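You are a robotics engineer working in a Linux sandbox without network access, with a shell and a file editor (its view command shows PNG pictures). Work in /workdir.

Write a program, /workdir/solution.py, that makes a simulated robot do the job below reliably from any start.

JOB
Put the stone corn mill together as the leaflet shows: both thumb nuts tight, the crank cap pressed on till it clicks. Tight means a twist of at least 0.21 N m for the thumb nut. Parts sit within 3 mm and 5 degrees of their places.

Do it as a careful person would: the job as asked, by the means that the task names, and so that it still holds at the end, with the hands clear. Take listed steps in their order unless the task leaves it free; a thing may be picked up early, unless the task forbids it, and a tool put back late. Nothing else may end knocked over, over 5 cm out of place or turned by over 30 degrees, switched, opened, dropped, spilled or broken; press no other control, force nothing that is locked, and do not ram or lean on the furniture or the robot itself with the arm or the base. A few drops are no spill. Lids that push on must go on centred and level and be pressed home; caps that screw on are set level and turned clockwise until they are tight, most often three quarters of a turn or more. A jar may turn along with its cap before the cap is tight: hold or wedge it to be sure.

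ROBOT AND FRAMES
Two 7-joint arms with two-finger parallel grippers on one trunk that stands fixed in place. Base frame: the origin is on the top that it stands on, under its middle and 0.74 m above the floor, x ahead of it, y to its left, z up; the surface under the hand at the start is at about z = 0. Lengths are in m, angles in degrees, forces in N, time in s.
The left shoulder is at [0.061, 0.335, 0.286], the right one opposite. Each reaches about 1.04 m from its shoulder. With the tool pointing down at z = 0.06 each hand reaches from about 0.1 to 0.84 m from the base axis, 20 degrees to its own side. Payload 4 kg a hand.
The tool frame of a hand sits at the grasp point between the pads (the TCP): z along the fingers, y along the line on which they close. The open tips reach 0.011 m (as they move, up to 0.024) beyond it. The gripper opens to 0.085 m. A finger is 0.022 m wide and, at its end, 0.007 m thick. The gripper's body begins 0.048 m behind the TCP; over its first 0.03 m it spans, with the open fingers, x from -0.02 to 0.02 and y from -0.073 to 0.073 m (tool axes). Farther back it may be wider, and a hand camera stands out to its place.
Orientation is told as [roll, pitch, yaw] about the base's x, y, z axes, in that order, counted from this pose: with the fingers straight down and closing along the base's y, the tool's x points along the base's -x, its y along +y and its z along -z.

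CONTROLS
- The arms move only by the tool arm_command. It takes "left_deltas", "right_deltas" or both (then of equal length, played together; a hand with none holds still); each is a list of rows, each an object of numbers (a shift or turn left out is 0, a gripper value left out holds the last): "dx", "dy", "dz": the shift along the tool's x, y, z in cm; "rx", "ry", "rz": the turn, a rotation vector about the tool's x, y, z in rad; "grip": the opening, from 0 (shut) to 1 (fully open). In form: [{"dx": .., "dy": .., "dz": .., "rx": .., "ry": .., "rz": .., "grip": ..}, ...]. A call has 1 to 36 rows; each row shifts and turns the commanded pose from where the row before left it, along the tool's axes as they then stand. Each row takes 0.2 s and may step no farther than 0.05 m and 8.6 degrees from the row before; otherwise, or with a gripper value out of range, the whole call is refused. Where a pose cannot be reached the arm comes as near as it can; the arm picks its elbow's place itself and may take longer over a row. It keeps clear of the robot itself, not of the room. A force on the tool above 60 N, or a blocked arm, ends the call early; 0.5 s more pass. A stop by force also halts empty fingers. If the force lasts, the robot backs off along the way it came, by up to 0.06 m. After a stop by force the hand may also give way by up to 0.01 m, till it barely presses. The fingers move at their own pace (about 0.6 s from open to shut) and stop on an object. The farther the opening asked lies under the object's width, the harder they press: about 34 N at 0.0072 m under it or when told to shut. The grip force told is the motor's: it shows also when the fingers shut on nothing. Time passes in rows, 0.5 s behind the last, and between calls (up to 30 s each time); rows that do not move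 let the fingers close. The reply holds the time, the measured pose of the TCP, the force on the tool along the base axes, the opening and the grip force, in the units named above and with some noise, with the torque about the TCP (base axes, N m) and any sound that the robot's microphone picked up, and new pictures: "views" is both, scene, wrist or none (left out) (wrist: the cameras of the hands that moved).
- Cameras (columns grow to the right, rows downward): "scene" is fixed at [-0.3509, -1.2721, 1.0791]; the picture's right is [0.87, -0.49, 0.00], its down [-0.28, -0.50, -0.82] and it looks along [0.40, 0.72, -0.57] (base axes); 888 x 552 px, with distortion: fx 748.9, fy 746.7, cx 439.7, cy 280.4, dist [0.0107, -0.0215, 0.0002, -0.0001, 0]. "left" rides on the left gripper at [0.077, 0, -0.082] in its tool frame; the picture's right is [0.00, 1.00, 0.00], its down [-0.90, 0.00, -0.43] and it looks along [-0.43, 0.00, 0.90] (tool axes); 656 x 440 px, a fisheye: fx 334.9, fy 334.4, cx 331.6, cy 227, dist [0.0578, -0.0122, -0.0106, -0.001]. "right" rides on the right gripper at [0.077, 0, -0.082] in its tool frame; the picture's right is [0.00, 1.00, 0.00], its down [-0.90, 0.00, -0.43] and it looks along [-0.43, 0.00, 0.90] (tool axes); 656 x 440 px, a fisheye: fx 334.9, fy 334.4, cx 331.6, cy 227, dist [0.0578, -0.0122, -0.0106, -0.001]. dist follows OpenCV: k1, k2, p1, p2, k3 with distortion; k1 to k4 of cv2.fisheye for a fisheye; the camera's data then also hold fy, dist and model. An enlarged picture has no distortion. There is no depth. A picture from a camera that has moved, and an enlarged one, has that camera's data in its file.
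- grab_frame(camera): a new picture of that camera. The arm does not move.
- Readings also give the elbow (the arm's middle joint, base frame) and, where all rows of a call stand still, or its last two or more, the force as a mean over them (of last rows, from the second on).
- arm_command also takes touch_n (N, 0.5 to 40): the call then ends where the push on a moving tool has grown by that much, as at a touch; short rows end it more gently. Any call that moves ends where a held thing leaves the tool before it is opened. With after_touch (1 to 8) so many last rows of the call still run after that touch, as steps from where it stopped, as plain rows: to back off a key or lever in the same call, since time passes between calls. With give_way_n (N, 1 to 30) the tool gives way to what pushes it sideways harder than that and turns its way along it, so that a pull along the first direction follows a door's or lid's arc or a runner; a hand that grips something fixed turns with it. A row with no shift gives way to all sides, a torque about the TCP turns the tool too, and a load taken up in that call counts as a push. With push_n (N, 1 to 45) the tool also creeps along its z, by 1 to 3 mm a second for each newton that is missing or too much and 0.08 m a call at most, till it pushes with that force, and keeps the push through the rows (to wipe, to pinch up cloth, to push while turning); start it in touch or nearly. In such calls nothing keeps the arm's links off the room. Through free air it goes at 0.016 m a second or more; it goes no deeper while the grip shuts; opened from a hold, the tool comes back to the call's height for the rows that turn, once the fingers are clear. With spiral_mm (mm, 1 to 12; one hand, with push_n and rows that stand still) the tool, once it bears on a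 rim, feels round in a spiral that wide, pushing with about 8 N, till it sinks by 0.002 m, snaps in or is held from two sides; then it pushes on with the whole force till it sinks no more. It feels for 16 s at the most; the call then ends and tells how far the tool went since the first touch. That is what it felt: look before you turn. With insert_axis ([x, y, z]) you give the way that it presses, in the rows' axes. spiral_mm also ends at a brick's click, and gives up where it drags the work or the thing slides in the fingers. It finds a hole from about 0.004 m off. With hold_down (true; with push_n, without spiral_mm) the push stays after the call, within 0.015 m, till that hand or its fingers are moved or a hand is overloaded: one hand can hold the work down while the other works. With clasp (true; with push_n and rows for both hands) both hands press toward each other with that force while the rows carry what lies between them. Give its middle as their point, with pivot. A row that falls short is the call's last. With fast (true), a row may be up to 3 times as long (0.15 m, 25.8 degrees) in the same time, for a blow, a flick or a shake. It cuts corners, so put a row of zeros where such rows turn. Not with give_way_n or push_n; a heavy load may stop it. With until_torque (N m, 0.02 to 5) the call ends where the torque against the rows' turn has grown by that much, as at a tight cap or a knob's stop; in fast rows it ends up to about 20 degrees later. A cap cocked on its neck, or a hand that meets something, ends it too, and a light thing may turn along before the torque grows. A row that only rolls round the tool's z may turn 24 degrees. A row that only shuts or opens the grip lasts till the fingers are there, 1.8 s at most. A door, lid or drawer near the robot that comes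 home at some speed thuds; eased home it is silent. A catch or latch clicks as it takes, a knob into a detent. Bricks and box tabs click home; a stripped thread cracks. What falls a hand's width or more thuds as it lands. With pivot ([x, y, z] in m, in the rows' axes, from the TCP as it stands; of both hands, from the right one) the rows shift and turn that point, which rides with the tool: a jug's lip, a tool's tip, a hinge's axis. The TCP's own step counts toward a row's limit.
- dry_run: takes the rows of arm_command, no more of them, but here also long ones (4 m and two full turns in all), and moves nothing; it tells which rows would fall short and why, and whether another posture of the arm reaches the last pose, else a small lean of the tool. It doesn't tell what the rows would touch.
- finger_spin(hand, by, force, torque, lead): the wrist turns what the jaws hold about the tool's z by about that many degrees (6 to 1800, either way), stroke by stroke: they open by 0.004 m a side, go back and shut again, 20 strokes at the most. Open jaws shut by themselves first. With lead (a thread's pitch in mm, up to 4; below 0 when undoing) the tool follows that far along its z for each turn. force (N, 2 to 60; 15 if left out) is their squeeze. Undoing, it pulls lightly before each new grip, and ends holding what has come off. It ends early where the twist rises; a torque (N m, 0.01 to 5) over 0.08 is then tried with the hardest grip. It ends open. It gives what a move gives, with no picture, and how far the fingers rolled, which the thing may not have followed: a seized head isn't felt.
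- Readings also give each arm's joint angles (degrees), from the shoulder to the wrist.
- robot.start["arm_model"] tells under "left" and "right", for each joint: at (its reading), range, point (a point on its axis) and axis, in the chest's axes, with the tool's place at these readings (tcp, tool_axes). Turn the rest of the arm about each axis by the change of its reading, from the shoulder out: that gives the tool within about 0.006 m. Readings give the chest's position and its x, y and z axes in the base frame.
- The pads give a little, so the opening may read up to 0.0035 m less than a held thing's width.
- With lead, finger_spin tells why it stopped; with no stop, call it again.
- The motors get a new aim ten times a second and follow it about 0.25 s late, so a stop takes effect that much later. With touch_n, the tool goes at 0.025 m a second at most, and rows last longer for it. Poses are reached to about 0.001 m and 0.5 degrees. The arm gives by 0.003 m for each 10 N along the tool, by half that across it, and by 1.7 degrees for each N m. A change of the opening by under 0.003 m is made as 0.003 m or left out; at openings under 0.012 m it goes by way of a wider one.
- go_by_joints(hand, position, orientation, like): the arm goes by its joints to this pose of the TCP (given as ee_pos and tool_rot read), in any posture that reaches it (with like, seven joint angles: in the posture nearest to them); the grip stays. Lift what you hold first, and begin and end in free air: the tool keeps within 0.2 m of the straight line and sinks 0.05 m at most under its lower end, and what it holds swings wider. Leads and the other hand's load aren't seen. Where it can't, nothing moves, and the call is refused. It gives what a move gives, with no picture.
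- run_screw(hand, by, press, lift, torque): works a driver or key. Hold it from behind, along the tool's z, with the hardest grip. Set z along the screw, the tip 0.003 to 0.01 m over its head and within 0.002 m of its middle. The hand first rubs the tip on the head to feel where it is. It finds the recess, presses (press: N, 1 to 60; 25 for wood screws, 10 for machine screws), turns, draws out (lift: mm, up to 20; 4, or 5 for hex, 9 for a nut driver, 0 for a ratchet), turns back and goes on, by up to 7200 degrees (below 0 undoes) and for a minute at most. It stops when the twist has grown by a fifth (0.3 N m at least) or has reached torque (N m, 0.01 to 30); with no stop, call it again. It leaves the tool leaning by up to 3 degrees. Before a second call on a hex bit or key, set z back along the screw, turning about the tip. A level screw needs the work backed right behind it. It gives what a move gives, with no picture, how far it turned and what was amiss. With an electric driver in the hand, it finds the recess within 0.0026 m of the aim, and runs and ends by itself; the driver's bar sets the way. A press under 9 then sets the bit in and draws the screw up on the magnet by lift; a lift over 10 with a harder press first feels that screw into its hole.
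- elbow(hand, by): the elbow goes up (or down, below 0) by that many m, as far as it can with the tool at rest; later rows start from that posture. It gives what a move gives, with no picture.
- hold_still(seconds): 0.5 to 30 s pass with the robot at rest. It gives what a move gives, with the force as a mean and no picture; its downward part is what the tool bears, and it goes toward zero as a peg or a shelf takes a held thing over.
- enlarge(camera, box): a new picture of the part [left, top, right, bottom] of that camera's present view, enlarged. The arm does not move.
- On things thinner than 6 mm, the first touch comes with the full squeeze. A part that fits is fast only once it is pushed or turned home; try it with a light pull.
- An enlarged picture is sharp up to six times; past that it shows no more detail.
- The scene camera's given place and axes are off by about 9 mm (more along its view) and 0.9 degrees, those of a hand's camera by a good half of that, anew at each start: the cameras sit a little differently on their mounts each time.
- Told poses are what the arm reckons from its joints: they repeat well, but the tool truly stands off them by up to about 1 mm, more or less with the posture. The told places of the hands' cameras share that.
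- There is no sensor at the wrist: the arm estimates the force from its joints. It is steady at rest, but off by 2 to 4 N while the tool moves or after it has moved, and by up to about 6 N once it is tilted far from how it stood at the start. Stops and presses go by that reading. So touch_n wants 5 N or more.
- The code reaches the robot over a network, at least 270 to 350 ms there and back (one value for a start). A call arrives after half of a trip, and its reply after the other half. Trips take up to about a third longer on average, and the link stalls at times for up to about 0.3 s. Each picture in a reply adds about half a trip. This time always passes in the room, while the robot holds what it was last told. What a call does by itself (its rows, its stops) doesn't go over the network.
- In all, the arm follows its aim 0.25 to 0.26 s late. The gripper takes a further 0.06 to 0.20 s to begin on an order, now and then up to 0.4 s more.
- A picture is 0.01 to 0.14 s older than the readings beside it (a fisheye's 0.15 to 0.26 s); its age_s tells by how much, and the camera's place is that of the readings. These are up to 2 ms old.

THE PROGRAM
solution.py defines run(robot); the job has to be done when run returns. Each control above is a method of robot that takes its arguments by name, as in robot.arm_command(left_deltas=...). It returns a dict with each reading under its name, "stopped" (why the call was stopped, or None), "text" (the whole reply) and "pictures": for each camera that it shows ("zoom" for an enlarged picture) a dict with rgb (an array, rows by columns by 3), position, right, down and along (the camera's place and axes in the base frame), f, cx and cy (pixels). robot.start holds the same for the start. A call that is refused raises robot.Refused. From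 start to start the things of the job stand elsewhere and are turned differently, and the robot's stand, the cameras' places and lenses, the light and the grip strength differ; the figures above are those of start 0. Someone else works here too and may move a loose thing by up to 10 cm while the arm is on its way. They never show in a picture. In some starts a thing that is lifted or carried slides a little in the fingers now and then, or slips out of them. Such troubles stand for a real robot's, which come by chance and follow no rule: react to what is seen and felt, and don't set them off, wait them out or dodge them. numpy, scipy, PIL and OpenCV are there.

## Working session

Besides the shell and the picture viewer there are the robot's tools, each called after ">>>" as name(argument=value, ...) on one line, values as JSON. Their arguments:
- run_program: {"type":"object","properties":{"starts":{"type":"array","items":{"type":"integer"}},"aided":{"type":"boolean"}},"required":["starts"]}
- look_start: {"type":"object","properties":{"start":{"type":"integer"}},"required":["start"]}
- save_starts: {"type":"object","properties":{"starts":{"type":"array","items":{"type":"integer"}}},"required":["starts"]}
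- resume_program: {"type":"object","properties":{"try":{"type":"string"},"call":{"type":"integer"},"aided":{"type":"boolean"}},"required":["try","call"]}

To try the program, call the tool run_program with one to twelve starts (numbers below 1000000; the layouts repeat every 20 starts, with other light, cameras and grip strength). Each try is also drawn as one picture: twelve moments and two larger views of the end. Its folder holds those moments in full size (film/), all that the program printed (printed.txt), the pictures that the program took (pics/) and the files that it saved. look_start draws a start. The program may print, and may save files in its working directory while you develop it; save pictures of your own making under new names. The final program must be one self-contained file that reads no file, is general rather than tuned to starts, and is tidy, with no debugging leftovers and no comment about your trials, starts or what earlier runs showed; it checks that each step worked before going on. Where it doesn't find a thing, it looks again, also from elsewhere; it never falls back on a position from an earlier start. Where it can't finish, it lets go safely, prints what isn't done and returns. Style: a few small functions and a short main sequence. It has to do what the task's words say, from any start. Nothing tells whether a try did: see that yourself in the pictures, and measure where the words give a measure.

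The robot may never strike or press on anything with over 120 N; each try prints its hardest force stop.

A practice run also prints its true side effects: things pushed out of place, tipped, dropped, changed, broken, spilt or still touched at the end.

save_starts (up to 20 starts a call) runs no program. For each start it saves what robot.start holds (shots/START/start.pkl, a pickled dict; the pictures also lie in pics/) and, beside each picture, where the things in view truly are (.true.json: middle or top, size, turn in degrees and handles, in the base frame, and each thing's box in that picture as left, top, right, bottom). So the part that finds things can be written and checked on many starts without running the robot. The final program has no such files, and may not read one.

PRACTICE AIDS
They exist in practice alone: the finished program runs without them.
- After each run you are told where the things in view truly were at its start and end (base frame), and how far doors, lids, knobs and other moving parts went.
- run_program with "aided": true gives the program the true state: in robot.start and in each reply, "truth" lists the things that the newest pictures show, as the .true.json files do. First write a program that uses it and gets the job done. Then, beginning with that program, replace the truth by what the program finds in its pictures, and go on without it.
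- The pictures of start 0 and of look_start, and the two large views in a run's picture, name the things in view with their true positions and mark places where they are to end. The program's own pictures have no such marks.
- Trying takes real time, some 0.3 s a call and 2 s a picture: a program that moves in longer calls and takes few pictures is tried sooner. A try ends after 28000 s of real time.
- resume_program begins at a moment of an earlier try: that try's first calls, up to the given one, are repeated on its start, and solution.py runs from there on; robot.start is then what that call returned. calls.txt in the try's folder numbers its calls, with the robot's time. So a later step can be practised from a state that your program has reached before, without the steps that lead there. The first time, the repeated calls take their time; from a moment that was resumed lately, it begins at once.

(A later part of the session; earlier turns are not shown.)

>>> run_program(starts=[440,441,442,443,444,445,446,447,448,449], aided=true)

```text
start 440: the program ran to its end; ended at 1845 s after 629 calls; force stops 0; side effects: none; picture: runs/043_start440/film.png
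truly, at the start (base frame, m): masa pan middle [0.52, 0.31, 0.027], turned -158.0 degrees; mill spindle middle [0.482, 0.125, 0.097], turned -90.0 degrees; lower millstone middle [0.277, 0.275, 0.029], turned -90.0 degrees; upper millstone middle [0.277, 0.14, 0.03], turned -90.0 degrees; feed worm middle [0.503, -0.019, 0.041], turned 131.0 degrees; spacer sleeve middle [0.376, -0.242, 0.03], turned -102.0 degrees; spacer sleeve middle [0.223, -0.338, 0.03], turned 103.0 degrees; mill hopper middle [0.462, -0.302, 0.035], turned -90.0 degrees; mill crank middle [0.332, -0.297, 0.034], turned -90.0 degrees; thumb nut middle [0.281, -0.338, 0.021], turned 169.0 degrees; thumb nut middle [0.311, -0.396, 0.021], turned 57.0 degrees; crank cap middle [0.25, -0.087, 0.02], turned -166.0 degrees; mill foot middle [0.372, -0.04, 0.078], turned -90.0 degrees; white parts board middle [0.372, -0.04, 0.024], turned -90.0 degrees; mill leaflet middle [0.663, -0.078, 0.133], turned -88.0 degrees
truly, at the end (base frame, m): masa pan middle [0.52, 0.31, 0.027], turned -158.0 degrees; mill spindle middle [0.482, 0.125, 0.097], turned -90.0 degrees; lower millstone middle [0.277, 0.275, 0.029], turned -90.0 degrees; upper millstone middle [0.277, 0.14, 0.03], turned -90.0 degrees; feed worm middle [0.501, -0.007, 0.023], turned 152.0 degrees; spacer sleeve middle [0.376, -0.242, 0.03], turned -102.0 degrees; spacer sleeve middle [0.239, -0.338, 0.03], turned 113.0 degrees; mill hopper middle [0.462, -0.302, 0.035], turned -90.0 degrees; mill crank middle [0.332, -0.297, 0.034], turned -90.0 degrees; thumb nut middle [0.281, -0.338, 0.021], turned 169.0 degrees; thumb nut middle [0.311, -0.396, 0.021], turned 57.0 degrees; crank cap middle [0.25, -0.087, 0.02], turned -166.0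 degrees; mill foot middle [0.372, -0.04, 0.078], turned -90.0 degrees; white parts board middle [0.372, -0.04, 0.024], turned -90.0 degrees
toppled (forced)
the right arm did not get where it was to go
the right arm did not get where it was to go
the right arm did not get where it was to go
the right arm did not get where it was to go
the right arm did not get where it was to go
toppled (forced)
the pan is not where it was
the pan is not where it was
the pan is not where it was
the pan is not where it was
the pan is not where it was
the pan is not where it was
the pan is not where it was
the pan is not where it was
the pan is not where it was
the pan is not where it was
the pan is not where it was
the pan is not where it was
the pan is not where it was
the pan is not where it was
the pan is not where it was
the pan is not where it was
the pan is not where it was

start 441: the program ran to its end; ended at 2812 s after 906 calls; force stops 0; side effects: none; picture: runs/043_start441/film.png
truly, at the start (base frame, m): masa pan middle [0.42, 0.276, 0.027], turned -126.0 degrees; mill spindle middle [0.432, 0.075, 0.097], turned -90.0 degrees; lower millstone middle [0.227, 0.225, 0.029], turned -90.0 degrees; upper millstone middle [0.227, 0.09, 0.03], turned -90.0 degrees; feed worm middle [0.475, -0.173, 0.041], turned 57.0 degrees; spacer sleeve middle [0.323, -0.343, 0.03], turned -155.0 degrees; spacer sleeve middle [0.173, -0.242, 0.03], turned -36.0 degrees; mill hopper middle [0.412, -0.352, 0.035], turned -90.0 degrees; mill crank middle [0.282, -0.347, 0.034], turned -90.0 degrees; thumb nut middle [0.214, -0.254, 0.021], turned -92.0 degrees; thumb nut middle [0.324, -0.409, 0.021], turned -74.0 degrees; crank cap middle [0.208, 0.007, 0.02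], turned -153.0 degrees; mill leaflet middle [0.613, -0.081, 0.133], turned -90.0 degrees; mill foot middle [0.322, -0.09, 0.078], turned -90.0 degrees; white parts board middle [0.322, -0.09, 0.024], turned -90.0 degrees
truly, at the end (base frame, m): masa pan middle [0.323, -0.09, 0.045], turned 134.0 degrees; mill spindle middle [0.321, -0.09, 0.115], turned -104.0 degrees; lower millstone middle [0.321, -0.09, 0.083], turned -89.0 degrees; upper millstone middle [0.216, 0.046, 0.03], turned 9.0 degrees; feed worm middle [0.461, -0.19, 0.041], turned 38.0 degrees; spacer sleeve middle [0.324, -0.344, 0.03], turned -156.0 degrees; spacer sleeve middle [0.175, -0.241, 0.021], turned -112.0 degrees; mill hopper middle [0.412, -0.352, 0.035], turned -90.0 degrees; mill crank middle [0.282, -0.347, 0.034], turned -90.0 degrees; thumb nut middle [0.214, -0.254, 0.021], turned -92.0 degrees; thumb nut middle [0.324, -0.409, 0.021], turned -75.0 degrees; crank cap middle [0.208, 0.007, 0.02], turned -153.0 degrees; mill foot middle [0.322, -0.09, 0.078], turned -90.0 degrees; white parts board middle [0.322, -0.09, 0.024], turned -90.0 degrees; mill leaflet middle [0.639, -0.079, 0.133], turned -87.0 degrees; red salsa jar middle [0.202, -0.585, 0.036], turned -100.0 degrees
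toppled (forced)
the worm was not found
toppled (forced)
the left arm did not get where it was to go
the part slipped out of the fingers (forced)
the pan is not where it was
the lower stone is not where it was
the part slipped out of the fingers (forced)
the lower stone is not where it was
the part slipped out of the fingers (forced)
the upper stone was not found
the upper stone is not where it was
the upper stone is not in the fingers
the left arm did not get where it was to go
the upper stone was not found
the upper stone is not where it was
the left arm did not get where it was to go
the upper stone was not found
the upper stone is not in the fingers
the upper stone is not in the fingers
the upper stone is not in the fingers
the upper stone was not found
the upper stone is not in the fingers
there is no way to take the upper stone
the left arm met something and backed off

start 442: the program ran to its end; ended at 3113 s after 1120 calls; force stops 0; side effects: ml lower was dropped, not set down; ml pan was dropped, not set down; ml upper was dropped, not set down; picture: runs/043_start442/film.png
truly, at the start (base frame, m): masa pan middle [0.469, 0.311, 0.027], turned -137.0 degrees; mill spindle middle [0.482, 0.125, 0.097], turned -90.0 degrees; lower millstone middle [0.278, 0.312, 0.029], turned -173.0 degrees; upper millstone middle [0.277, 0.14, 0.03], turned -90.0 degrees; feed worm middle [0.372, -0.199, 0.041], turned -10.0 degrees; spacer sleeve middle [0.291, -0.309, 0.03], turned 37.0 degrees; spacer sleeve middle [0.453, -0.262, 0.03], turned -4.0 degrees; mill hopper middle [0.493, -0.357, 0.035], turned 0.0 degrees; mill crank middle [0.262, -0.382, 0.034], turned -149.0 degrees; thumb nut middle [0.254, -0.05, 0.021], turned -77.0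 degrees; thumb nut middle [0.267, -0.161, 0.021], turned 177.0 degrees; crank cap middle [0.223, -0.138, 0.02], turned 92.0 degrees; mill foot middle [0.372, -0.04, 0.078], turned -90.0 degrees; white parts board middle [0.372, -0.04, 0.024], turned -90.0 degrees; mill leaflet middle [0.676, -0.061, 0.133], turned -89.0 degrees
truly, at the end (base frame, m): masa pan middle [0.372, -0.041, 0.045], turned 168.0 degrees; mill spindle middle [0.373, -0.04, 0.115], turned -92.0 degrees; lower millstone middle [0.373, -0.04, 0.083], turned -155.0 degrees; upper millstone middle [0.373, -0.04, 0.104], turned -76.0 degrees; feed worm middle [0.373, -0.255, 0.023], turned 0.0 degrees; spacer sleeve middle [0.306, -0.31, 0.03], turned 24.0 degrees; spacer sleeve middle [0.453, -0.262, 0.03], turned -4.0 degrees; mill hopper middle [0.493, -0.357, 0.035], turned 0.0 degrees; mill crank middle [0.262, -0.382, 0.034], turned -149.0 degrees; thumb nut middle [0.254, -0.05, 0.021], turned -77.0 degrees; thumb nut middle [0.267, -0.161, 0.021], turned 177.0 degrees; crank cap middle [0.223, -0.138, 0.02], turned 92.0 degrees; mill foot middle [0.372, -0.04, 0.078], turned -90.0 degrees; white parts board middle [0.372, -0.04, 0.024], turned -90.0 degrees; red salsa jar middle [0.252, -0.535, 0.036], turned -100.0 degrees; green salsa jar middle [0.272, -0.625, 0.036], turned -98.0 degrees
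toppled (forced)
the worm is not where it was
the worm cannot be taken as it has to be
there is no way to take the worm
the worm is not where it was
the worm is not where it was
the worm cannot be taken as it has to be
the worm cannot be taken as it has to be
the worm is not where it was
the worm is not where it was
the worm cannot be taken as it has to be
the worm cannot be taken as it has to be
the worm is not where it was
the worm is not where it was
the part slipped out of the fingers
toppled (forced)
the part slipped out of the fingers (forced)
something is in the way of the fingers at the pan
the part slipped out of the fingers (forced)
the part slipped out of the fingers (forced)
the part slipped out of the fingers

start 443: the program ran to its end; ended at 3334 s after 1194 calls; force stops 0; side effects: none; picture: runs/043_start443/film.png
truly, at the start (base frame, m): masa pan middle [0.389, 0.376, 0.027], turned -82.0 degrees; mill spindle middle [0.432, 0.175, 0.097], turned -90.0 degrees; lower millstone middle [0.196, 0.322, 0.029], turned -62.0 degrees; upper millstone middle [0.227, 0.19, 0.03], turned -90.0 degrees; feed worm middle [0.324, 0.187, 0.041], turned 70.0 degrees; spacer sleeve middle [0.182, 0.049, 0.03], turned -7.0 degrees; spacer sleeve middle [0.191, -0.102, 0.03], turned 103.0 degrees; mill hopper middle [0.412, -0.252, 0.035], turned -90.0 degrees; mill crank middle [0.238, -0.259, 0.034], turned -170.0 degrees; thumb nut middle [0.292, -0.355, 0.021], turned -92.0 degrees; thumb nut middle [0.215, -0.357, 0.021], turned 82.0 degrees; crank cap middle [0.207, -0.002, 0.02], turned -109.0 degrees; mill leaflet middle [0.612, -0.078, 0.133], turned -87.0 degrees; mill foot middle [0.322, 0.01, 0.078], turned -90.0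 degrees; white parts board middle [0.322, 0.01, 0.024], turned -90.0 degrees
truly, at the end (base frame, m): masa pan middle [0.322, 0.009, 0.045], turned -144.0 degrees; mill spindle middle [0.322, 0.01, 0.115], turned -87.0 degrees; lower millstone middle [0.271, 0.139, 0.056], turned -34.0 degrees; upper millstone middle [0.227, 0.19, 0.03], turned -90.0 degrees; feed worm middle [0.402, 0.258, 0.023], turned 0.0 degrees; spacer sleeve middle [0.182, 0.049, 0.03], turned -8.0 degrees; spacer sleeve middle [0.196, -0.105, 0.021], turned -175.0 degrees; mill hopper middle [0.412, -0.252, 0.035], turned -90.0 degrees; mill crank middle [0.238, -0.259, 0.034], turned -170.0 degrees; thumb nut middle [0.292, -0.355, 0.021], turned -92.0 degrees; thumb nut middle [0.215, -0.357, 0.021], turned 82.0 degrees; crank cap middle [0.207, -0.002, 0.02], turned -109.0 degrees; mill foot middle [0.322, 0.01, 0.078], turned -90.0 degrees; white parts board middle [0.322, 0.01, 0.024], turned -90.0 degrees; red salsa jar middle [0.202, -0.485, 0.036], turned -100.0 degrees; green salsa jar middle [0.222, -0.575, 0.036], turned -98.0 degrees
toppled (forced)
the worm was not found
the worm cannot be taken as it has to be
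there is no way to take the worm
the worm is not where it was
the worm was not found
the worm cannot be taken as it has to be
the worm cannot be taken as it has to be
the worm is not where it was
the worm was not found
the worm cannot be taken as it has to be
something is in the way of the fingers at the worm
the worm is not where it was
the worm was not found
the worm cannot be taken as it has to be
the right arm did not get where it was to go
toppled (forced)
the part slipped out of the fingers (forced)
the part slipped out of the fingers (forced)
the lower stone is not where it was
there is no way to take the lower stone
the lower stone is not where it was
there is no way to take the lower stone
the lower stone is not where it was
the lower stone is not where it was
there is no way to take the lower stone
there is no way to take the lower stone
the lower stone is not where it was
the lower stone is not in the fingers
there is no way to take the lower stone
there is no way to take the lower stone
the lower stone is not where it was
the lower stone is not in the fingers
there is no way to take the lower stone
there is no way to take the lower stone

start 444: the program ran to its end; ended at 1710 s after 550 calls; force stops 0; side effects: none; picture: runs/043_start444/film.png
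truly, at the start (base frame, m): masa pan middle [0.453, 0.285, 0.027], turned -179.0 degrees; mill spindle middle [0.482, 0.125, 0.097], turned -90.0 degrees; lower millstone middle [0.286, 0.294, 0.029], turned -104.0 degrees; upper millstone middle [0.277, 0.14, 0.03], turned -90.0 degrees; feed worm middle [0.526, 0.019, 0.041], turned 92.0 degrees; spacer sleeve middle [0.255, -0.026, 0.03], turned -94.0 degrees; spacer sleeve middle [0.246, -0.121, 0.03], turned -138.0 degrees; mill hopper middle [0.492, -0.346, 0.035], turned -91.0 degrees; mill crank middle [0.341, -0.394, 0.034], turned -45.0 degrees; thumb nut middle [0.297, -0.295, 0.021], turned -52.0 degrees; thumb nut middle [0.39, -0.305, 0.021], turned -71.0 degrees; crank cap middle [0.321, -0.227, 0.02], turned 2.0 degrees; mill leaflet middle [0.671, 0.082, 0.133], turned -90.0 degrees; mill foot middle [0.372, -0.04, 0.078], turned -90.0 degrees; white parts board middle [0.372, -0.04, 0.024], turned -90.0 degrees
truly, at the end (base frame, m): masa pan middle [0.372, -0.04, 0.045], turned 150.0 degrees; mill spindle middle [0.371, -0.039, 0.115], turned -91.0 degrees; lower millstone middle [0.171, 0.011, 0.024], turned 19.0 degrees; upper millstone middle [0.276, 0.14, 0.03], turned -90.0 degrees; feed worm middle [0.51, 0.002, 0.041], turned 38.0 degrees; spacer sleeve middle [0.255, -0.026, 0.03], turned -94.0 degrees; spacer sleeve middle [0.245, -0.124, 0.021], turned -167.0 degrees; mill hopper middle [0.492, -0.345, 0.035], turned -91.0 degrees; mill crank middle [0.34, -0.394, 0.034], turned -45.0 degrees; thumb nut middle [0.297, -0.295, 0.021], turned -52.0 degrees; thumb nut middle [0.39, -0.305, 0.021], turned -71.0 degrees; crank cap middle [0.321, -0.227, 0.02], turned 2.0 degrees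; mill leaflet middle [0.671, 0.082, 0.133], turned -90.0 degrees; mill foot middle [0.371, -0.04, 0.078], turned -90.0 degrees; red salsa jar middle [0.252, -0.535, 0.036], turned -100.0 degrees; white parts board middle [0.371, -0.04, 0.024], turned -90.0 degrees
toppled (forced)
the worm was not found
toppled (forced)
the part slipped out of the fingers (forced)
the part slipped out of the fingers (forced)
the part slipped out of the fingers
the lower stone is not where it was
the lower stone is not where it was
the lower stone is not where it was
the lower stone is not where it was
the part slipped out of the fingers
the part slipped out of the fingers

start 445: the program ran to its end; ended at 1858 s after 606 calls; force stops 0; side effects: none; picture: runs/043_start445/film.png
truly, at the start (base frame, m): masa pan middle [0.509, 0.295, 0.027], turned 109.0 degrees; mill spindle middle [0.482, 0.125, 0.097], turned -90.0 degrees; lower millstone middle [0.269, 0.309, 0.029], turned 14.0 degrees; upper millstone middle [0.277, 0.14, 0.03], turned -90.0 degrees; feed worm middle [0.51, -0.022, 0.041], turned 129.0 degrees; spacer sleeve middle [0.251, -0.407, 0.03], turned 176.0 degrees; spacer sleeve middle [0.232, -0.236, 0.03], turned -15.0 degrees; mill hopper middle [0.485, -0.366, 0.035], turned -151.0 degrees; mill crank middle [0.332, -0.297, 0.034], turned -90.0 degrees; thumb nut middle [0.276, -0.329, 0.021], turned -138.0 degrees; thumb nut middle [0.31, -0.391, 0.021], turned -16.0 degrees; crank cap middle [0.257, 0.03, 0.02], turned -41.0 degrees; mill leaflet middle [0.662, -0.04, 0.133], turned -90.0 degrees; mill foot middle [0.372, -0.04, 0.078], turned -90.0 degrees; white parts board middle [0.372, -0.04, 0.024], turned -90.0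 degrees; red salsa jar middle [0.252, -0.535, 0.036], turned -100.0 degrees
truly, at the end (base frame, m): masa pan middle [0.509, 0.295, 0.027], turned 109.0 degrees; mill spindle middle [0.482, 0.125, 0.097], turned -90.0 degrees; lower millstone middle [0.269, 0.309, 0.029], turned 14.0 degrees; upper millstone middle [0.277, 0.14, 0.03], turned -90.0 degrees; feed worm middle [0.513, -0.02, 0.023], turned 147.0 degrees; spacer sleeve middle [0.265, -0.41, 0.03], turned -176.0 degrees; spacer sleeve middle [0.289, -0.223, 0.03], turned -15.0 degrees; mill hopper middle [0.485, -0.366, 0.035], turned -151.0 degrees; mill crank middle [0.332, -0.297, 0.034], turned -90.0 degrees; thumb nut middle [0.276, -0.329, 0.021], turned -138.0 degrees; thumb nut middle [0.31, -0.391, 0.021], turned -16.0 degrees; crank cap middle [0.257, 0.03, 0.02], turned -41.0 degrees; mill foot middle [0.372, -0.04, 0.078], turned -90.0 degrees; white parts board middle [0.372, -0.04, 0.024], turned -90.0 degrees; mill leaflet middle [0.662, -0.04, 0.133], turned -90.0 degrees
toppled (forced)
the right arm did not get where it was to go
the right arm did not get where it was to go
the right arm did not get where it was to go
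the right arm did not get where it was to go
the sleeve is not where it was
toppled (forced)
the pan was not found
the pan was not found
the pan is not where it was
the pan is not in the fingers
the pan is not where it was
the pan was not found
the pan is not where it was
the right arm did not get where it was to go
the pan was not found
the pan is not where it was
the pan is not where it was
the right arm did not get where it was to go
the pan was not found
the pan is not where it was
the right arm did not get where it was to go

start 446: the program ran to its end; ended at 1501 s after 508 calls; force stops 0; side effects: none; picture: runs/043_start446/film.png
truly, at the start (base frame, m): masa pan middle [0.479, 0.313, 0.027], turned 127.0 degrees; mill spindle middle [0.482, 0.125, 0.097], turned -90.0 degrees; lower millstone middle [0.266, 0.302, 0.029], turned -147.0 degrees; upper millstone middle [0.277, 0.14, 0.03], turned -90.0 degrees; feed worm middle [0.492, -0.142, 0.041], turned -8.0 degrees; spacer sleeve middle [0.277, -0.308, 0.03], turned 138.0 degrees; spacer sleeve middle [0.311, -0.257, 0.03], turned -19.0 degrees; mill hopper middle [0.462, -0.302, 0.035], turned -90.0 degrees; mill crank middle [0.236, -0.123, 0.034], turned -72.0 degrees; thumb nut middle [0.346, -0.343, 0.021], turned -106.0 degrees; thumb nut middle [0.267, -0.378, 0.021], turned -90.0 degrees; crank cap middle [0.229, -0.338, 0.02], turned -74.0 degrees; mill foot middle [0.372, -0.04, 0.078], turned -90.0 degrees; white parts board middle [0.372, -0.04, 0.024], turned -90.0 degrees; mill leaflet middle [0.664, -0.027, 0.133], turned -87.0 degrees; red salsa jar middle [0.252, -0.535, 0.036], turned -100.0 degrees
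truly, at the end (base frame, m): masa pan middle [0.372, -0.04, 0.045], turned 88.0 degrees; mill spindle middle [0.374, -0.04, 0.115], turned -89.0 degrees; lower millstone middle [0.374, -0.04, 0.083], turned -142.0 degrees; upper millstone middle [0.373, -0.039, 0.104], turned -74.0 degrees; feed worm middle [0.511, -0.14, 0.041], turned 173.0 degrees; spacer sleeve middle [0.277, -0.302, 0.021], turned 133.0 degrees; spacer sleeve middle [0.409, -0.23, 0.03], turned -66.0 degrees; mill hopper middle [0.462, -0.302, 0.035], turned -90.0 degrees; mill crank middle [0.236, -0.123, 0.034], turned -72.0 degrees; thumb nut middle [0.346, -0.343, 0.021], turned -106.0 degrees; thumb nut middle [0.267, -0.378, 0.021], turned -90.0 degrees; crank cap middle [0.229, -0.338, 0.02], turned -74.0 degrees; mill foot middle [0.372, -0.04, 0.078], turned -90.0 degrees; white parts board middle [0.372, -0.04, 0.024], turned -90.0 degrees; red salsa jar middle [0.252, -0.535, 0.036], turned -100.0 degrees; mill leaflet middle [0.664, -0.027, 0.133], turned -87.0 degrees
toppled (forced)
there is no way to take the worm
toppled (forced)
the sleeve is not in the fingers
the left arm did not get where it was to go
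the part slipped out of the fingers (forced)
the part slipped out of the fingers (forced)
the part slipped out of the fingers (forced)

start 447: the program ran to its end; ended at 2467 s after 808 calls; force stops 0; side effects: none; picture: runs/043_start447/film.png
truly, at the start (base frame, m): masa pan middle [0.442, 0.255, 0.027], turned -90.0 degrees; mill spindle middle [0.482, 0.125, 0.097], turned -90.0 degrees; lower millstone middle [0.227, 0.318, 0.029], turned -26.0 degrees; upper millstone middle [0.248, 0.178, 0.03], turned -84.0 degrees; feed worm middle [0.526, -0.008, 0.041], turned -65.0 degrees; spacer sleeve middle [0.353, 0.122, 0.03], turned -28.0 degrees; spacer sleeve middle [0.227, -0.026, 0.03], turned -51.0 degrees; mill hopper middle [0.45, -0.405, 0.035], turned -85.0 degrees; mill crank middle [0.404, -0.249, 0.034], turned 13.0 degrees; thumb nut middle [0.289, -0.279, 0.021], turned 162.0 degrees; thumb nut middle [0.223, -0.356, 0.021], turned 2.0 degrees; crank cap middle [0.27, -0.36, 0.02], turned 52.0 degrees; mill leaflet middle [0.665, -0.046, 0.133], turned -93.0 degrees; mill foot middle [0.372, -0.04, 0.078], turned -90.0 degrees; white parts board middle [0.372, -0.04, 0.024], turned -90.0 degrees
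truly, at the end (base frame, m): masa pan middle [0.565, 0.098, 0.055], turned 31.0 degrees; mill spindle middle [0.482, 0.125, 0.097], turned -90.0 degrees; lower millstone middle [0.227, 0.318, 0.029], turned -26.0 degrees; upper millstone middle [0.248, 0.178, 0.03], turned -84.0 degrees; feed worm middle [0.553, -0.033, 0.011], turned 1.0 degrees; spacer sleeve middle [0.353, 0.123, 0.03], turned -28.0 degrees; spacer sleeve middle [0.225, -0.021, 0.021], turned 26.0 degrees; mill hopper middle [0.45, -0.405, 0.035], turned -85.0 degrees; mill crank middle [0.404, -0.249, 0.034], turned 13.0 degrees; thumb nut middle [0.289, -0.279, 0.021], turned 162.0 degrees; thumb nut middle [0.223, -0.356, 0.021], turned 2.0 degrees; crank cap middle [0.27, -0.36, 0.02], turned 52.0 degrees; mill foot middle [0.372, -0.04, 0.078], turned -90.0 degrees; white parts board middle [0.372, -0.04, 0.024], turned -90.0 degrees; mill leaflet middle [0.679, -0.049, 0.133], turned -97.0 degrees
toppled (forced)
the worm was not found
the worm is not where it was
the worm is not where it was
the worm is not where it was
the worm was not found
the worm is not where it was
the worm is not where it was
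there is no way to take the worm
the worm was not found
the worm is not where it was
the worm is not where it was
the worm is not where it was
the worm was not found
the worm is not where it was
the worm is not where it was
the left arm did not get where it was to go
toppled (forced)
the part slipped out of the fingers (forced)
the pan was not found
the pan is not where it was
the right arm did not get where it was to go
the right arm did not get where it was to go
the pan was not found
the pan is not where it was
the right arm did not get where it was to go
the pan was not found
the pan is not where it was
the pan is not in the fingers
the pan is not where it was

start 448: the program ran to its end; ended at 1392 s after 458 calls; force stops 0; side effects: none; picture: runs/043_start448/film.png
truly, at the start (base frame, m): masa pan middle [0.381, 0.248, 0.027], turned -85.0 degrees; mill spindle middle [0.432, 0.075, 0.097], turned -90.0 degrees; lower millstone middle [0.21, 0.271, 0.029], turned -108.0 degrees; upper millstone middle [0.179, 0.028, 0.03], turned -174.0 degrees; feed worm middle [0.432, -0.162, 0.041], turned -30.0 degrees; spacer sleeve middle [0.186, -0.09, 0.03], turned -15.0 degrees; spacer sleeve middle [0.256, -0.36, 0.03], turned -43.0 degrees; mill hopper middle [0.412, -0.352, 0.035], turned -90.0 degrees; mill crank middle [0.274, -0.445, 0.034], turned 147.0 degrees; thumb nut middle [0.319, -0.313, 0.021], turned 99.0 degrees; thumb nut middle [0.178, -0.414, 0.021], turned 47.0 degrees; crank cap middle [0.203, -0.236, 0.02], turned -118.0 degrees; mill leaflet middle [0.617, -0.121, 0.133], turned -91.0 degrees; mill foot middle [0.322, -0.09, 0.078], turned -90.0 degrees; white parts board middle [0.322, -0.09, 0.024],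 turned -90.0 degrees; red salsa jar middle [0.202, -0.585, 0.036], turned -100.0 degrees
truly, at the end (base frame, m): masa pan middle [0.322, -0.09, 0.045], turned -164.0 degrees; mill spindle middle [0.323, -0.089, 0.115], turned -89.0 degrees; lower millstone middle [0.323, -0.089, 0.083], turned 50.0 degrees; upper millstone middle [0.321, -0.09, 0.104], turned -2.0 degrees; feed worm middle [0.464, -0.191, 0.041], turned 83.0 degrees; spacer sleeve middle [0.192, -0.09, 0.021], turned 23.0 degrees; spacer sleeve middle [0.256, -0.36, 0.03], turned -44.0 degrees; mill hopper middle [0.412, -0.352, 0.035], turned -90.0 degrees; mill crank middle [0.274, -0.445, 0.034], turned 147.0 degrees; thumb nut middle [0.319, -0.313, 0.021], turned 99.0 degrees; thumb nut middle [0.178, -0.414, 0.021], turned 47.0 degrees; crank cap middle [0.203, -0.236, 0.02], turned -118.0 degrees; mill foot middle [0.322, -0.09, 0.078], turned -90.0 degrees; white parts board middle [0.322, -0.09, 0.024], turned -90.0 degrees; mill leaflet middle [0.617, -0.121, 0.133], turned -91.0 degrees; red salsa jar middle [0.202, -0.585, 0.036], turned -100.0 degrees
toppled (forced)
the worm was not found
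the worm is not where it was
toppled (forced)
the part slipped out of the fingers (forced)
the part slipped out of the fingers (forced)
the part slipped out of the fingers (forced)

start 449: the program ran to its end; ended at 1566 s after 524 calls; force stops 0; side effects: ml upper was dropped, not set down; ml lower was dropped, not set down; ml pan was dropped, not set down; picture: runs/043_start449/film.png
truly, at the start (base frame, m): masa pan middle [0.48, 0.314, 0.027], turned 27.0 degrees; mill spindle middle [0.482, 0.125, 0.097], turned -90.0 degrees; lower millstone middle [0.225, 0.31, 0.029], turned -35.0 degrees; upper millstone middle [0.277, 0.14, 0.03], turned -90.0 degrees; feed worm middle [0.492, 0.027, 0.041], turned -87.0 degrees; spacer sleeve middle [0.247, -0.062, 0.03], turned 0.0 degrees; spacer sleeve middle [0.277, -0.261, 0.03], turned -63.0 degrees; mill hopper middle [0.462, -0.302, 0.035], turned -90.0 degrees; mill crank middle [0.333, -0.315, 0.034], turned -4.0 degrees; thumb nut middle [0.267, -0.187, 0.021], turned 16.0 degrees; thumb nut middle [0.302, -0.375, 0.021], turned 38.0 degrees; crank cap middle [0.247, -0.002, 0.02], turned -61.0 degrees; mill leaflet middle [0.659, -0.039, 0.133], turned -91.0 degrees; mill foot middle [0.372, -0.04, 0.078], turned -90.0 degrees; white parts board middle [0.372, -0.04, 0.024], turned -90.0 degrees
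truly, at the end (base frame, m): masa pan middle [0.372, -0.041, 0.045], turned -20.0 degrees; mill spindle middle [0.373, -0.039, 0.115], turned -89.0 degrees; lower millstone middle [0.373, -0.039, 0.083], turned 143.0 degrees; upper millstone middle [0.373, -0.039, 0.104], turned -89.0 degrees; feed worm middle [0.496, 0.018, 0.023], turned -124.0 degrees; spacer sleeve middle [0.243, -0.062, 0.021], turned 28.0 degrees; spacer sleeve middle [0.278, -0.262, 0.03], turned -65.0 degrees; mill hopper middle [0.462, -0.302, 0.035], turned -90.0 degrees; mill crank middle [0.333, -0.315, 0.034], turned -4.0 degrees; thumb nut middle [0.267, -0.187, 0.021], turned 16.0 degrees; thumb nut middle [0.302, -0.375, 0.021], turned 38.0 degrees; crank cap middle [0.247, -0.002, 0.02], turned -61.0 degrees; mill foot middle [0.372, -0.04, 0.078], turned -90.0 degrees; white parts board middle [0.372, -0.04, 0.024], turned -90.0 degrees; red salsa jar middle [0.252, -0.535, 0.036], turned -100.0 degrees; mill leaflet middle [0.659, -0.039, 0.133], turned -91.0 degrees
toppled (forced)
the left arm did not get where it was to go
the left arm did not get where it was to go
the left arm did not get where it was to go
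the left arm did not get where it was to go
toppled (forced)
the part slipped out of the fingers (forced)
the part slipped out of the fingers (forced)
the lower stone is not where it was
the upper stone is not where it was
the part slipped out of the fingers (forced)
```

```bash
cd /workdir; for s in 440 445; do echo "== $s"; grep -vE "^#" runs/043_start$s/log.txt | cut -c1-200 | head -90; done
```

```text
== 440
    found 0.54 [374.0, -34.0, 12.0] 0.0
    found 0.32 [376.0, -32.0, 12.0] 0.0
    calibrate 0.87 [-0.35, -1.06, 1.57] [-0.0, 0.1, 0.03] [374.87, -33.42, 12.0] -0.44
    calibrate 0.85 [6.76, 2.34, 1.26] [0.25, 0.15, -0.34] [373.15, -40.56, 12.0] 0.07
    calibrate 0.85 [-0.82, -0.13, 0.03] [-0.06, 0.03, -0.16] [372.74, -40.16, 12.0] 0.16
    calibrate 0.8 [0.52, -0.48, -0.11] [-0.12, -0.06, 0.21] [372.61, -40.53, 12.0] 0.02
    calibrate 0.78 [-0.23, 0.44, 0.01] [0.1, 0.01, -0.08] [372.62, -40.29, 12.0] 0.06
    found 0.34 [374.0, -40.0, 12.0] 0.0
    calibrate 0.89 [-0.26, -1.0, 1.12] [0.02, 0.07, 0.03] [372.32, -41.05, 12.0] -0.2
    calibrate 0.82 [-2.36, -0.11, -0.0] [0.02, 0.12, 0.17] [372.5, -39.29, 12.0] -0.26
    calibrate 0.82 [0.24, 0.03, 0.15] [-0.0, -0.04, 0.01] [372.43, -39.33, 12.0] -0.3
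    calibrate 0.8 [-0.71, -0.4, -0.06] [0.01, 0.17, -0.31] [372.28, -39.78, 12.0] 0.06
    calibrate 0.79 [-0.27, -0.06, 0.05] [-0.04, 0.08, -0.03] [372.32, -39.69, 12.0] 0.08
    found 0.69 [278.0, 140.0, 12.0] 0.0
    found 0.38 [522.0, 310.0, 12.0] 0.0
    found 0.53 [462.0, -302.0, 12.0] 90.0
    found 0.6 [278.0, 276.0, 12.0] 0.0
    found 0.32 [334.0, -254.0, 12.0] -90.0
    found 0.59 [282.0, -338.0, 12.0] 0.0
    found 0.45 [312.0, -396.0, 12.0] 0.0
    found 0.51 [224.0, -336.0, 12.0] 0.0
    found 0.47 [378.0, -242.0, 12.0] 0.0
    found 0.51 [504.0, -18.0, 12.0] 0.0
    found 0.53 [252.0, -86.0, 12.0] 0.0
    ===== trial worm
== state 54 after call 54
    (o057) [true-seen [-0.7, 0.5, 0.0] tilt 0 yaw 131 seen 0]    locate 0.93 [-0.28, -1.53] 0.18
PRINT toppled (forced)
NOW feed worm [0.501, -0.007, 0.023] yaw 152.0 tilt 90
    ===== recover worm
== state 65 after call 65
PRINT the right arm did not get where it was to go
NOW feed worm [0.501, -0.007, 0.023] yaw 152.0 tilt 90
    ===== recover worm
== state 72 after call 72
PRINT the right arm did not get where it was to go
NOW feed worm [0.501, -0.007, 0.023] yaw 152.0 tilt 90
    ===== recover worm
== state 79 after call 79
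PRINT the right arm did not get where it was to go
NOW feed worm [0.501, -0.007, 0.023] yaw 152.0 tilt 90
    ===== recover worm
== state 86 after call 86
PRINT the right arm did not get where it was to go
RESULT gave up on the worm
    ===== trial sleeve
== state 96 after call 96
PRINT the right arm did not get where it was to go
NOW spacer sleeve [0.376, -0.242, 0.03] yaw -102.0 tilt 0
NOW spacer sleeve [0.223, -0.338, 0.03] yaw 103.0 tilt 0
    ===== recover sleeve
== state 99 after call 99
    found 0.69 [278.0, 140.0, 12.0] 0.0
    found 0.38 [522.0, 310.0, 12.0] 0.0
    found 0.53 [464.0, -302.0, 12.0] 90.0
    found 0.6 [278.0, 276.0, 12.0] 0.0
    found 0.31 [334.0, -254.0, 12.0] -90.0
    found 0.57 [282.0, -338.0, 12.0] 0.0
    found 0.45 [312.0, -396.0, 12.0] 0.0
    found 0.53 [224.0, -336.0, 12.0] 0.0
    found 0.48 [378.0, -242.0, 12.0] 0.0
    found 0.1 [256.0, -344.0, 12.0] 0.0
    found 0.54 [252.0, -86.0, 12.0] 0.0
    found 0.72 [278.0, 140.0, 12.0] 0.0
    found 0.55 [522.0, 310.0, 12.0] 0.0
    found 0.59 [462.0, -302.0, 12.0] 90.0
    found 0.54 [278.0, 274.0, 12.0] 0.0
    found 0.34 [334.0, -254.0, 12.0] -90.0
    found 0.6 [282.0, -338.0, 12.0] 0.0
    found 0.57 [312.0, -396.0, 12.0] 0.0
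    found 0.53 [224.0, -338.0, 12.0] 0.0
    found 0.5 [378.0, -242.0, 12.0] 0.0
    found 0.19 [586.0, 80.0, 0.0] 0.0
    found 0.52 [252.0, -86.0, 12.0] 0.0
    found 0.56 [278.0, 140.0, 12.0] 0.0
    found 0.24 [308.0, 274.0, 12.0] 0.0
    found 0.33 [462.0, -302.0, 12.0] 90.0
    found 0.35 [376.0, -242.0, 12.0] 0.0
    found 0.17 [334.0, -312.0, 12.0] 90.0
    found 0.44 [312.0, -396.0, 12.0] 0.0
    found 0.35 [282.0, -338.0, 12.0] 0.0
    found 0.53 [224.0, -338.0, 12.0] 0.0
    found 0.12 [480.0, -60.0, 12.0] 0.0
    found 0.11 [250.0, -344.0, 12.0] 0.0
    found 0.54 [252.0, -86.0, 12.0] 0.0
    ===== trial sleeve
== state 150 after call 150
    (o153) [true-seen [-0.1, 0.4, 0.0] tilt 0 yaw 103 seen 0]    locate 0.7 [-0.92, -0.4] 0.1
PRINT toppled (forced)
NOW spacer sleeve [0.376, -0.242, 0.03] yaw -102.0 tilt 0
== 445
    found 0.56 [370.0, -42.0, 12.0] 0.0
    found 0.36 [366.0, -42.0, 12.0] 0.0
    calibrate 0.83 [-0.12, -1.72, 4.97] [-0.04, 0.06, 0.01] [368.3, -42.54, 12.0] -0.42
    calibrate 0.86 [-0.23, -4.37, -0.15] [0.11, -0.28, -0.02] [372.84, -40.44, 12.0] -0.03
    calibrate 0.82 [-1.53, -0.11, 0.11] [-0.05, 0.05, -0.2] [372.05, -39.59, 12.0] 0.11
    calibrate 0.83 [-0.12, -0.03, 0.13] [-0.01, 0.02, -0.01] [372.06, -39.52, 12.0] 0.14
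    calibrate 0.79 [0.14, 0.08, -0.2] [0.02, -0.01, 0.0] [372.06, -39.69, 12.0] 0.1
    found 0.38 [370.0, -36.0, 12.0] 0.0
    calibrate 0.72 [0.15, -0.99, 3.59] [0.44, -0.04, -0.01] [372.61, -35.37, 12.0] 0.31
    calibrate 0.88 [1.9, -2.16, 6.68] [-0.15, 0.24, 0.0] [371.67, -38.8, 12.0] 0.01
    calibrate 0.88 [0.92, -0.91, 0.18] [-0.11, -0.14, 0.31] [372.1, -39.64, 12.0] -0.27
    calibrate 0.85 [-0.31, -0.48, -0.19] [-0.06, 0.13, -0.18] [371.8, -39.82, 12.0] -0.06
    calibrate 0.83 [-0.26, 0.23, -0.02] [0.04, 0.04, -0.03] [371.92, -39.75, 12.0] -0.06
    found 0.68 [278.0, 140.0, 12.0] 0.0
    found 0.43 [510.0, 296.0, 12.0] 0.0
    found 0.45 [486.0, -364.0, 12.0] -150.0
    found 0.5 [270.0, 310.0, 12.0] 0.0
    found 0.31 [334.0, -254.0, 12.0] -90.0
    found 0.54 [276.0, -328.0, 12.0] 0.0
    found 0.41 [312.0, -390.0, 12.0] 0.0
    found 0.53 [234.0, -234.0, 12.0] 0.0
    found 0.51 [252.0, -406.0, 12.0] 0.0
    found 0.49 [510.0, -22.0, 12.0] 0.0
    found 0.51 [258.0, 30.0, 12.0] 0.0
    ===== trial worm
== state 54 after call 54
    (o057) [true-seen [0.1, -0.4, 0.0] tilt 0 yaw 129 seen 0]    locate 0.96 [-0.14, 0.43] 0.14
PRINT toppled (forced)
NOW feed worm [0.513, -0.02, 0.023] yaw 147.0 tilt 90
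    ===== recover worm
== state 65 after call 65
PRINT the right arm did not get where it was to go
NOW feed worm [0.513, -0.02, 0.023] yaw 147.0 tilt 90
    ===== recover worm
== state 72 after call 72
PRINT the right arm did not get where it was to go
NOW feed worm [0.513, -0.02, 0.023] yaw 147.0 tilt 90
    ===== recover worm
== state 79 after call 79
PRINT the right arm did not get where it was to go
NOW feed worm [0.513, -0.02, 0.023] yaw 147.0 tilt 90
    ===== recover worm
== state 86 after call 86
PRINT the right arm did not get where it was to go
RESULT gave up on the worm
    ===== trial sleeve
== state 96 after call 96
    (o102) [true-seen [51.5, 3.3, -0.0] tilt 0 yaw -15 seen 0]    locate 0.17 [3.49, 8.75] 0.0
PRINT the sleeve is not where it was
NOW spacer sleeve [0.251, -0.407, 0.03] yaw 176.0 tilt 0
NOW spacer sleeve [0.289, -0.222, 0.03] yaw -15.0 tilt 0
    ===== recover sleeve
== state 107 after call 107
    found 0.68 [278.0, 140.0, 12.0] 0.0
    found 0.43 [510.0, 296.0, 12.0] 0.0
    found 0.45 [486.0, -364.0, 12.0] -150.0
    found 0.5 [268.0, 310.0, 12.0] 0.0
    found 0.31 [334.0, -254.0, 12.0] -90.0
    found 0.56 [276.0, -328.0, 12.0] 0.0
    found 0.42 [312.0, -390.0, 12.0] 0.0
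    found 0.53 [290.0, -222.0, 12.0] 0.0
    found 0.52 [252.0, -406.0, 12.0] 0.0
    found 0.11 [282.0, -402.0, 12.0] 0.0
    found 0.51 [258.0, 30.0, 12.0] 0.0
    found 0.72 [278.0, 140.0, 12.0] 0.0
    found 0.58 [510.0, 296.0, 12.0] 0.0
    found 0.52 [486.0, -364.0, 12.0] -150.0
    found 0.46 [270.0, 310.0, 12.0] 0.0
    found 0.33 [334.0, -254.0, 12.0] -90.0
    found 0.56 [276.0, -328.0, 12.0] 0.0
    found 0.47 [310.0, -390.0, 12.0] 0.0
    found 0.54 [290.0, -222.0, 12.0] 0.0
    found 0.53 [252.0, -406.0, 12.0] 0.0
    found 0.17 [590.0, 122.0, 0.0] 0.0
    found 0.52 [258.0, 32.0, 12.0] 0.0
    found 0.56 [278.0, 140.0, 12.0] 0.0
    found 0.2 [510.0, 294.0, 12.0] 0.0
    found 0.23 [486.0, -364.0, 12.0] -150.0
    found 0.52 [268.0, 310.0, 12.0] 0.0
    found 0.44 [334.0, -254.0, 12.0] -90.0
    found 0.44 [310.0, -390.0, 12.0] 0.0
    found 0.38 [278.0, -328.0, 12.0] 0.0
    found 0.51 [252.0, -406.0, 12.0] 0.0
    found 0.5 [290.0, -222.0, 12.0] 0.0
    found 0.16 [278.0, -400.0, 12.0] 0.0
    found 0.51 [258.0, 30.0, 12.0] 0.0
    ===== trial sleeve
== state 158 after call 158
    (o161) [true-seen [-0.3, -0.1, 0.0] tilt 0 yaw 176 seen 0]    locate 0.71 [-0.71, -0.91] 0.07
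PRINT toppled (forced)
```

```bash
cd /workdir; grep -E "^#(6[0-9]|7[0-3]) " runs/043_start440/log.txt | cut -c1-260; for s in 441 446 449 447; do echo "== $s"; grep -B4 "did not get" runs/043_start$s/log.txt | cut -c1-260 | head -24; done
```

```text
#60 t155 r {'grip': 0.0} p[503.5, -19.8, 73.1] d[-0.1, -0.1, 0.1] F[-1, 1, 0] w22.8 ey-0.17 q[24, 47, -19, 83, 18, 53, -3]  
#61 t157 r  p[503.6, -19.6, 98.0] d[0.0, 0.1, -0.0] F[-1, 0, 0] w22.8 ey-0.17 q[24, 45, -20, 82, 17, 56, -2]  
#62 t159 r  p[503.2, -19.5, 98.1] d[-0.4, 0.2, 0.1] F[1, -3, -2] w22.8 ey-0.04 q[38, 75, 6, 22, 0, 117, 10]  
#63 t161 r {'grip': 60.0} p[503.2, -19.6, 98.0] d[0.0, -0.1, -0.1] F[1, -3, -1] w60.0 ey-0.04 q[38, 75, 6, 22, 1, 117, 10]  
#64 t163 r  p[503.2, -19.6, 98.0] d[0.0, -0.1, -0.1] F[1, -2, -1] w60.0 ey-0.04 q[38, 75, 6, 22, 1, 117, 10]  
#66 t164 l {'grip': 85.0} p[399.5, 299.9, 339.8] d[-0.3, -0.2, -0.1] F[0, 0, -1] w85.2 ey0.37 q[9, 4, 5, 96, 0, 80, -4]  
#67 t165 l  p[399.5, 299.9, 339.8] d[0.0, 0.0, 0.0] F[0, 0, -1] w85.2 ey0.37 q[9, 4, 5, 96, 0, 80, -4]  
#68 t167 r {'grip': 72.0} p[503.2, -19.6, 97.9] d[0.0, -0.0, -0.1] F[1, -2, -1] w72.0 ey-0.04 q[38, 75, 6, 22, 1, 117, 10]  
#69 t168 r  p[502.6, -21.4, 108.8] d[-0.6, -1.8, -171.2] F[0, -2, -2] w72.0 ey-0.04 q[38, 74, 6, 23, 1, 118, 10]  
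#70 t169 r {'grip': 85.0} p[502.5, -21.1, 109.6] d[-0.1, 0.3, 0.8] F[0, -1, -1] w84.8 ey-0.04 q[38, 74, 6, 23, 1, 118, 10]  
#71 t170 r  p[500.9, -21.7, 120.9] d[138.5, 58.0, -171.1] F[1, -2, -1] w84.8 ey-0.04 q[39, 72, 9, 25, -2, 117, 11]  
#73 t172 l {'grip': 85.0} p[399.5, 299.9, 339.8] d[0.0, 0.0, 0.0] F[0, 0, -1] w85.2 ey0.37 q[9, 4, 5, 96, 0, 80, -4]  
== 441
#194 t543 r {'grip': 47.7} p[399.3, -524.0, 340.4] d[-0.5, 0.7, 0.3] F[-1, -1, 0] w47.7 ey-0.28 q[-27, 11, 4, 88, -1, 81, 31]  
#195 t545 r  p[399.3, -524.0, 340.4] d[0.0, 0.0, 0.0] F[-1, -1, 0] w47.7 ey-0.28 q[-27, 11, 4, 88, -1, 81, 31]  
#196 t546 l {'grip': 85.0} p[172.3, -240.9, 153.9] d[0.1, 0.0, 0.3] F[0, 0, 1] w84.9 ey0.06 q[64, 76, -30, 15, 2, 118, -49]  
#197 t547 l  p[172.7, -239.8, 177.5] d[-139.6, -189.7, -114.5] F[1, 0, 0] w84.9 ey0.06 q[64, 73, -25, 17, -4, 117, -49]  
PRINT the left arm did not get where it was to go
--
== state 612 after call 612
#613 t1879 l {'grip': 64.0} p[393.9, -64.0, 276.2] d[-0.1, 0.0, -0.4] F[-1, 0, -2] w64.5 ey0.36 q[13, 42, -9, 85, -55, 84, -105]  
#614 t1883 l  p[337.5, -54.9, 273.0] d[95.3, -13.7, 94.3] F[1, -2, 0] w64.5 ey0.24 q[32, 56, -32, 43, -3, 117, -111]  
#615 t1884 l  p[300.7, -60.9, 228.2] d[58.5, -19.7, 107.6] F[1, -2, 1] w64.5 ey0.24 q[32, 55, -32, 56, -4, 106, -111]  
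PRINT the left arm did not get where it was to go
--
== state 700 after call 700
#701 t2172 l {'grip': 64.0} p[425.6, -56.8, 279.9] d[-0.3, 0.3, -0.2] F[0, 0, -1] w64.5 ey0.32 q[20, 45, 6, 78, -61, 95, -104]  
#702 t2176 l  p[371.4, -50.8, 275.2] d[129.2, -13.9, 96.8] F[-1, -2, -1] w64.5 ey0.28 q[24, 61, -42, 40, -2, 117, -121]  
#703 t2177 l  p[333.2, -66.4, 236.1] d[91.0, -29.5, 114.8] F[1, 0, 0] w64.5 ey0.28 q[24, 59, -42, 52, -2, 106, -121]  
PRINT the left arm did not get where it was to go
== 446
#243 t719 l {'touch_n': 10} p[283.1, -295.6, 41.2] d[0.7, 0.1, -0.3] F[0, 0, 2] w31.5 ey0.06 q[59, 60, -5, 62, -19, 54, -94]  
#244 t720 l {'grip': 0.0} p[283.2, -295.8, 41.7] d[0.5, -0.1, 0.3] F[1, 0, 2] w18.3 ey0.06 q[59, 60, -5, 62, -19, 54, -94]  
#245 t722 l  p[282.7, -295.8, 61.7] d[-0.1, -0.1, 0.2] F[-1, 0, 0] w18.3 ey0.06 q[59, 58, -4, 62, -19, 56, -95]  
#246 t725 l  p[312.2, -277.9, 68.4] d[-20.8, -13.0, -0.0] F[0, 0, 0] w18.3 ey-0.03 q[88, 70, 21, 41, 13, 80, -108]  
PRINT the left arm did not get where it was to go
== 449
#69 t176 r {'grip': 85.0} p[399.9, -499.4, 340.4] d[-0.1, 0.4, 0.3] F[0, 2, 0] w85.1 ey-0.32 q[-24, 10, 3, 90, -1, 81, 27]  
#70 t178 r  p[399.9, -499.4, 340.4] d[0.0, 0.0, 0.0] F[0, 1, 0] w85.1 ey-0.32 q[-24, 10, 3, 90, -1, 81, 27]  
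#71 t179 l {'grip': 85.0} p[493.3, 26.7, 99.6] d[0.0, 0.0, 0.0] F[-1, -1, 0] w85.1 ey0.16 q[32, 75, -10, 26, 5, 117, -7]  
#72 t181 l  p[492.5, 28.2, 111.8] d[130.5, 28.1, -180.2] F[0, -2, 0] w85.1 ey0.16 q[32, 73, -6, 26, 2, 118, -6]  
PRINT the left arm did not get where it was to go
--
#76 t185 r {'grip': 85.0} p[399.9, -499.4, 340.4] d[0.0, 0.0, 0.0] F[0, 1, 0] w85.1 ey-0.32 q[-24, 10, 3, 90, -1, 81, 27]  
#77 t186 r  p[399.9, -499.4, 340.4] d[0.0, 0.0, 0.0] F[0, 1, 0] w85.1 ey-0.32 q[-24, 10, 3, 90, -1, 81, 27]  
#78 t187 l {'grip': 85.0} p[491.7, 28.0, 120.5] d[0.0, -0.1, 0.0] F[-1, -2, 1] w85.1 ey0.16 q[32, 72, -6, 27, 2, 118, -6]  
#79 t188 l  p[493.2, 27.5, 132.4] d[131.2, 27.4, -159.6] F[-1, -2, 1] w85.1 ey0.17 q[31, 71, -11, 28, 6, 117, -7]  
PRINT the left arm did not get where it was to go
--
#83 t192 r {'grip': 85.0} p[399.9, -499.4, 340.4] d[0.0, 0.0, 0.0] F[0, 1, 0] w85.1 ey-0.32 q[-24, 10, 3, 90, -1, 81, 27]  
#84 t193 r  p[399.9, -499.4, 340.4] d[0.0, 0.0, 0.0] F[0, 1, 0] w85.1 ey-0.32 q[-24, 10, 3, 90, -1, 81, 27]  
#85 t195 l {'grip': 85.0} p[493.8, 27.3, 144.0] d[0.1, 0.0, 0.1] F[-1, -1, -1] w85.1 ey0.17 q[31, 69, -11, 28, 6, 117, -7]  
#86 t196 l  p[493.9, 27.5, 152.3] d[131.9, 27.4, -139.7] F[-1, 0, 0] w85.1 ey0.17 q[32, 68, -7, 29, 3, 117, -6]  
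PRINT the left arm did not get where it was to go
--
#90 t200 r {'grip': 85.0} p[399.9, -499.3, 340.4] d[0.0, 0.1, 0.0] F[0, 1, 0] w85.1 ey-0.32 q[-24, 10, 3, 90, -1, 81, 27]  
#91 t201 r  p[399.9, -499.3, 340.4] d[0.0, 0.0, 0.0] F[0, 1, 0] w85.1 ey-0.32 q[-24, 10, 3, 90, -1, 81, 27]  
#92 t202 l {'grip': 85.0} p[495.4, 27.9, 162.2] d[-0.1, 0.0, -0.3] F[-2, -3, 1] w85.1 ey0.18 q[31, 67, -11, 29, 5, 118, -7]  
#93 t203 l  p[495.3, 28.0, 169.7] d[133.3, 27.9, -122.3] F[0, -2, 1] w85.1 ey0.18 q[31, 66, -11, 29, 5, 118, -8]  
PRINT the left arm did not get where it was to go
== 447
    ===== trial worm
== state 431 after call 431
#432 t1290 l {'grip': 35.0} p[497.3, 159.7, 280.1] d[-0.2, -0.2, -0.1] F[-2, 3, 1] w35.5 ey0.34 q[14, 22, 17, 92, -38, 74, -71]  
#433 t1294 l  p[488.9, 136.2, 260.4] d[10.9, 26.1, 158.6] F[-1, 2, 0] w35.5 ey0.27 q[19, 51, -5, 44, -2, 117, -12]  
PRINT the left arm did not get where it was to go
--
== state 605 after call 605
#606 t1843 r {'grip': 64.0} p[394.9, -40.1, 280.2] d[0.5, -0.2, 0.0] F[-2, 0, 2] w64.0 ey-0.26 q[11, 27, -43, 84, 15, 77, 110]  
#607 t1851 r  p[437.4, -33.2, 229.2] d[-4.9, -1.3, 6.4] F[-1, 0, 3] w64.0 ey-0.07 q[41, 55, 2, 42, 3, 117, -74]  
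#608 t1852 r  p[438.3, -32.2, 229.6] d[-11.0, -1.5, 99.1] F[-2, 1, 3] w64.0 ey-0.07 q[41, 56, 2, 42, 2, 118, -75]  
PRINT the right arm did not get where it was to go
--
#613 t1857 r  p[437.9, -32.1, 235.5] d[0.5, 0.9, -44.5] F[-2, 1, 3] w76.0 ey-0.07 q[40, 55, 0, 42, 4, 117, -76]  
#614 t1859 r {'grip': 85.0} p[438.0, -32.0, 235.7] d[0.1, 0.1, 0.2] F[-2, 1, 3] w85.1 ey-0.07 q[40, 55, 0, 42, 4, 117, -76]  
#615 t1860 r  p[438.3, -32.4, 238.7] d[0.3, -0.4, -11.3] F[-2, 1, 4] w85.1 ey-0.08 q[40, 54, 0, 42, 4, 117, -76]  
#616 t1861 r  p[438.6, -31.6, 243.2] d[0.6, 0.4, -6.8] F[0, 1, 4] w85.1 ey-0.08 q[40, 54, 0, 42, 4, 117, -76]  
PRINT the right arm did not get where it was to go
--
== state 698 after call 698
#699 t2132 r {'grip': 64.0} p[446.8, -33.9, 280.4] d[0.0, -0.5, 0.1] F[-2, 0, 2] w64.0 ey-0.21 q[14, 57, -26, 42, -13, 118, -132]  
#700 t2134 r  p[446.1, -34.6, 280.4] d[48.9, 7.2, 126.0] F[-2, -1, 3] w64.0 ey-0.22 q[12, 59, -37, 41, -5, 118, -136]  
#701 t2136 r  p[421.2, -28.7, 247.8] d[28.4, 13.8, 135.5] F[0, -1, 1] w64.0 ey-0.25 q[8, 54, -43, 56, 0, 103, -117]  
PRINT the right arm did not get where it was to go
```

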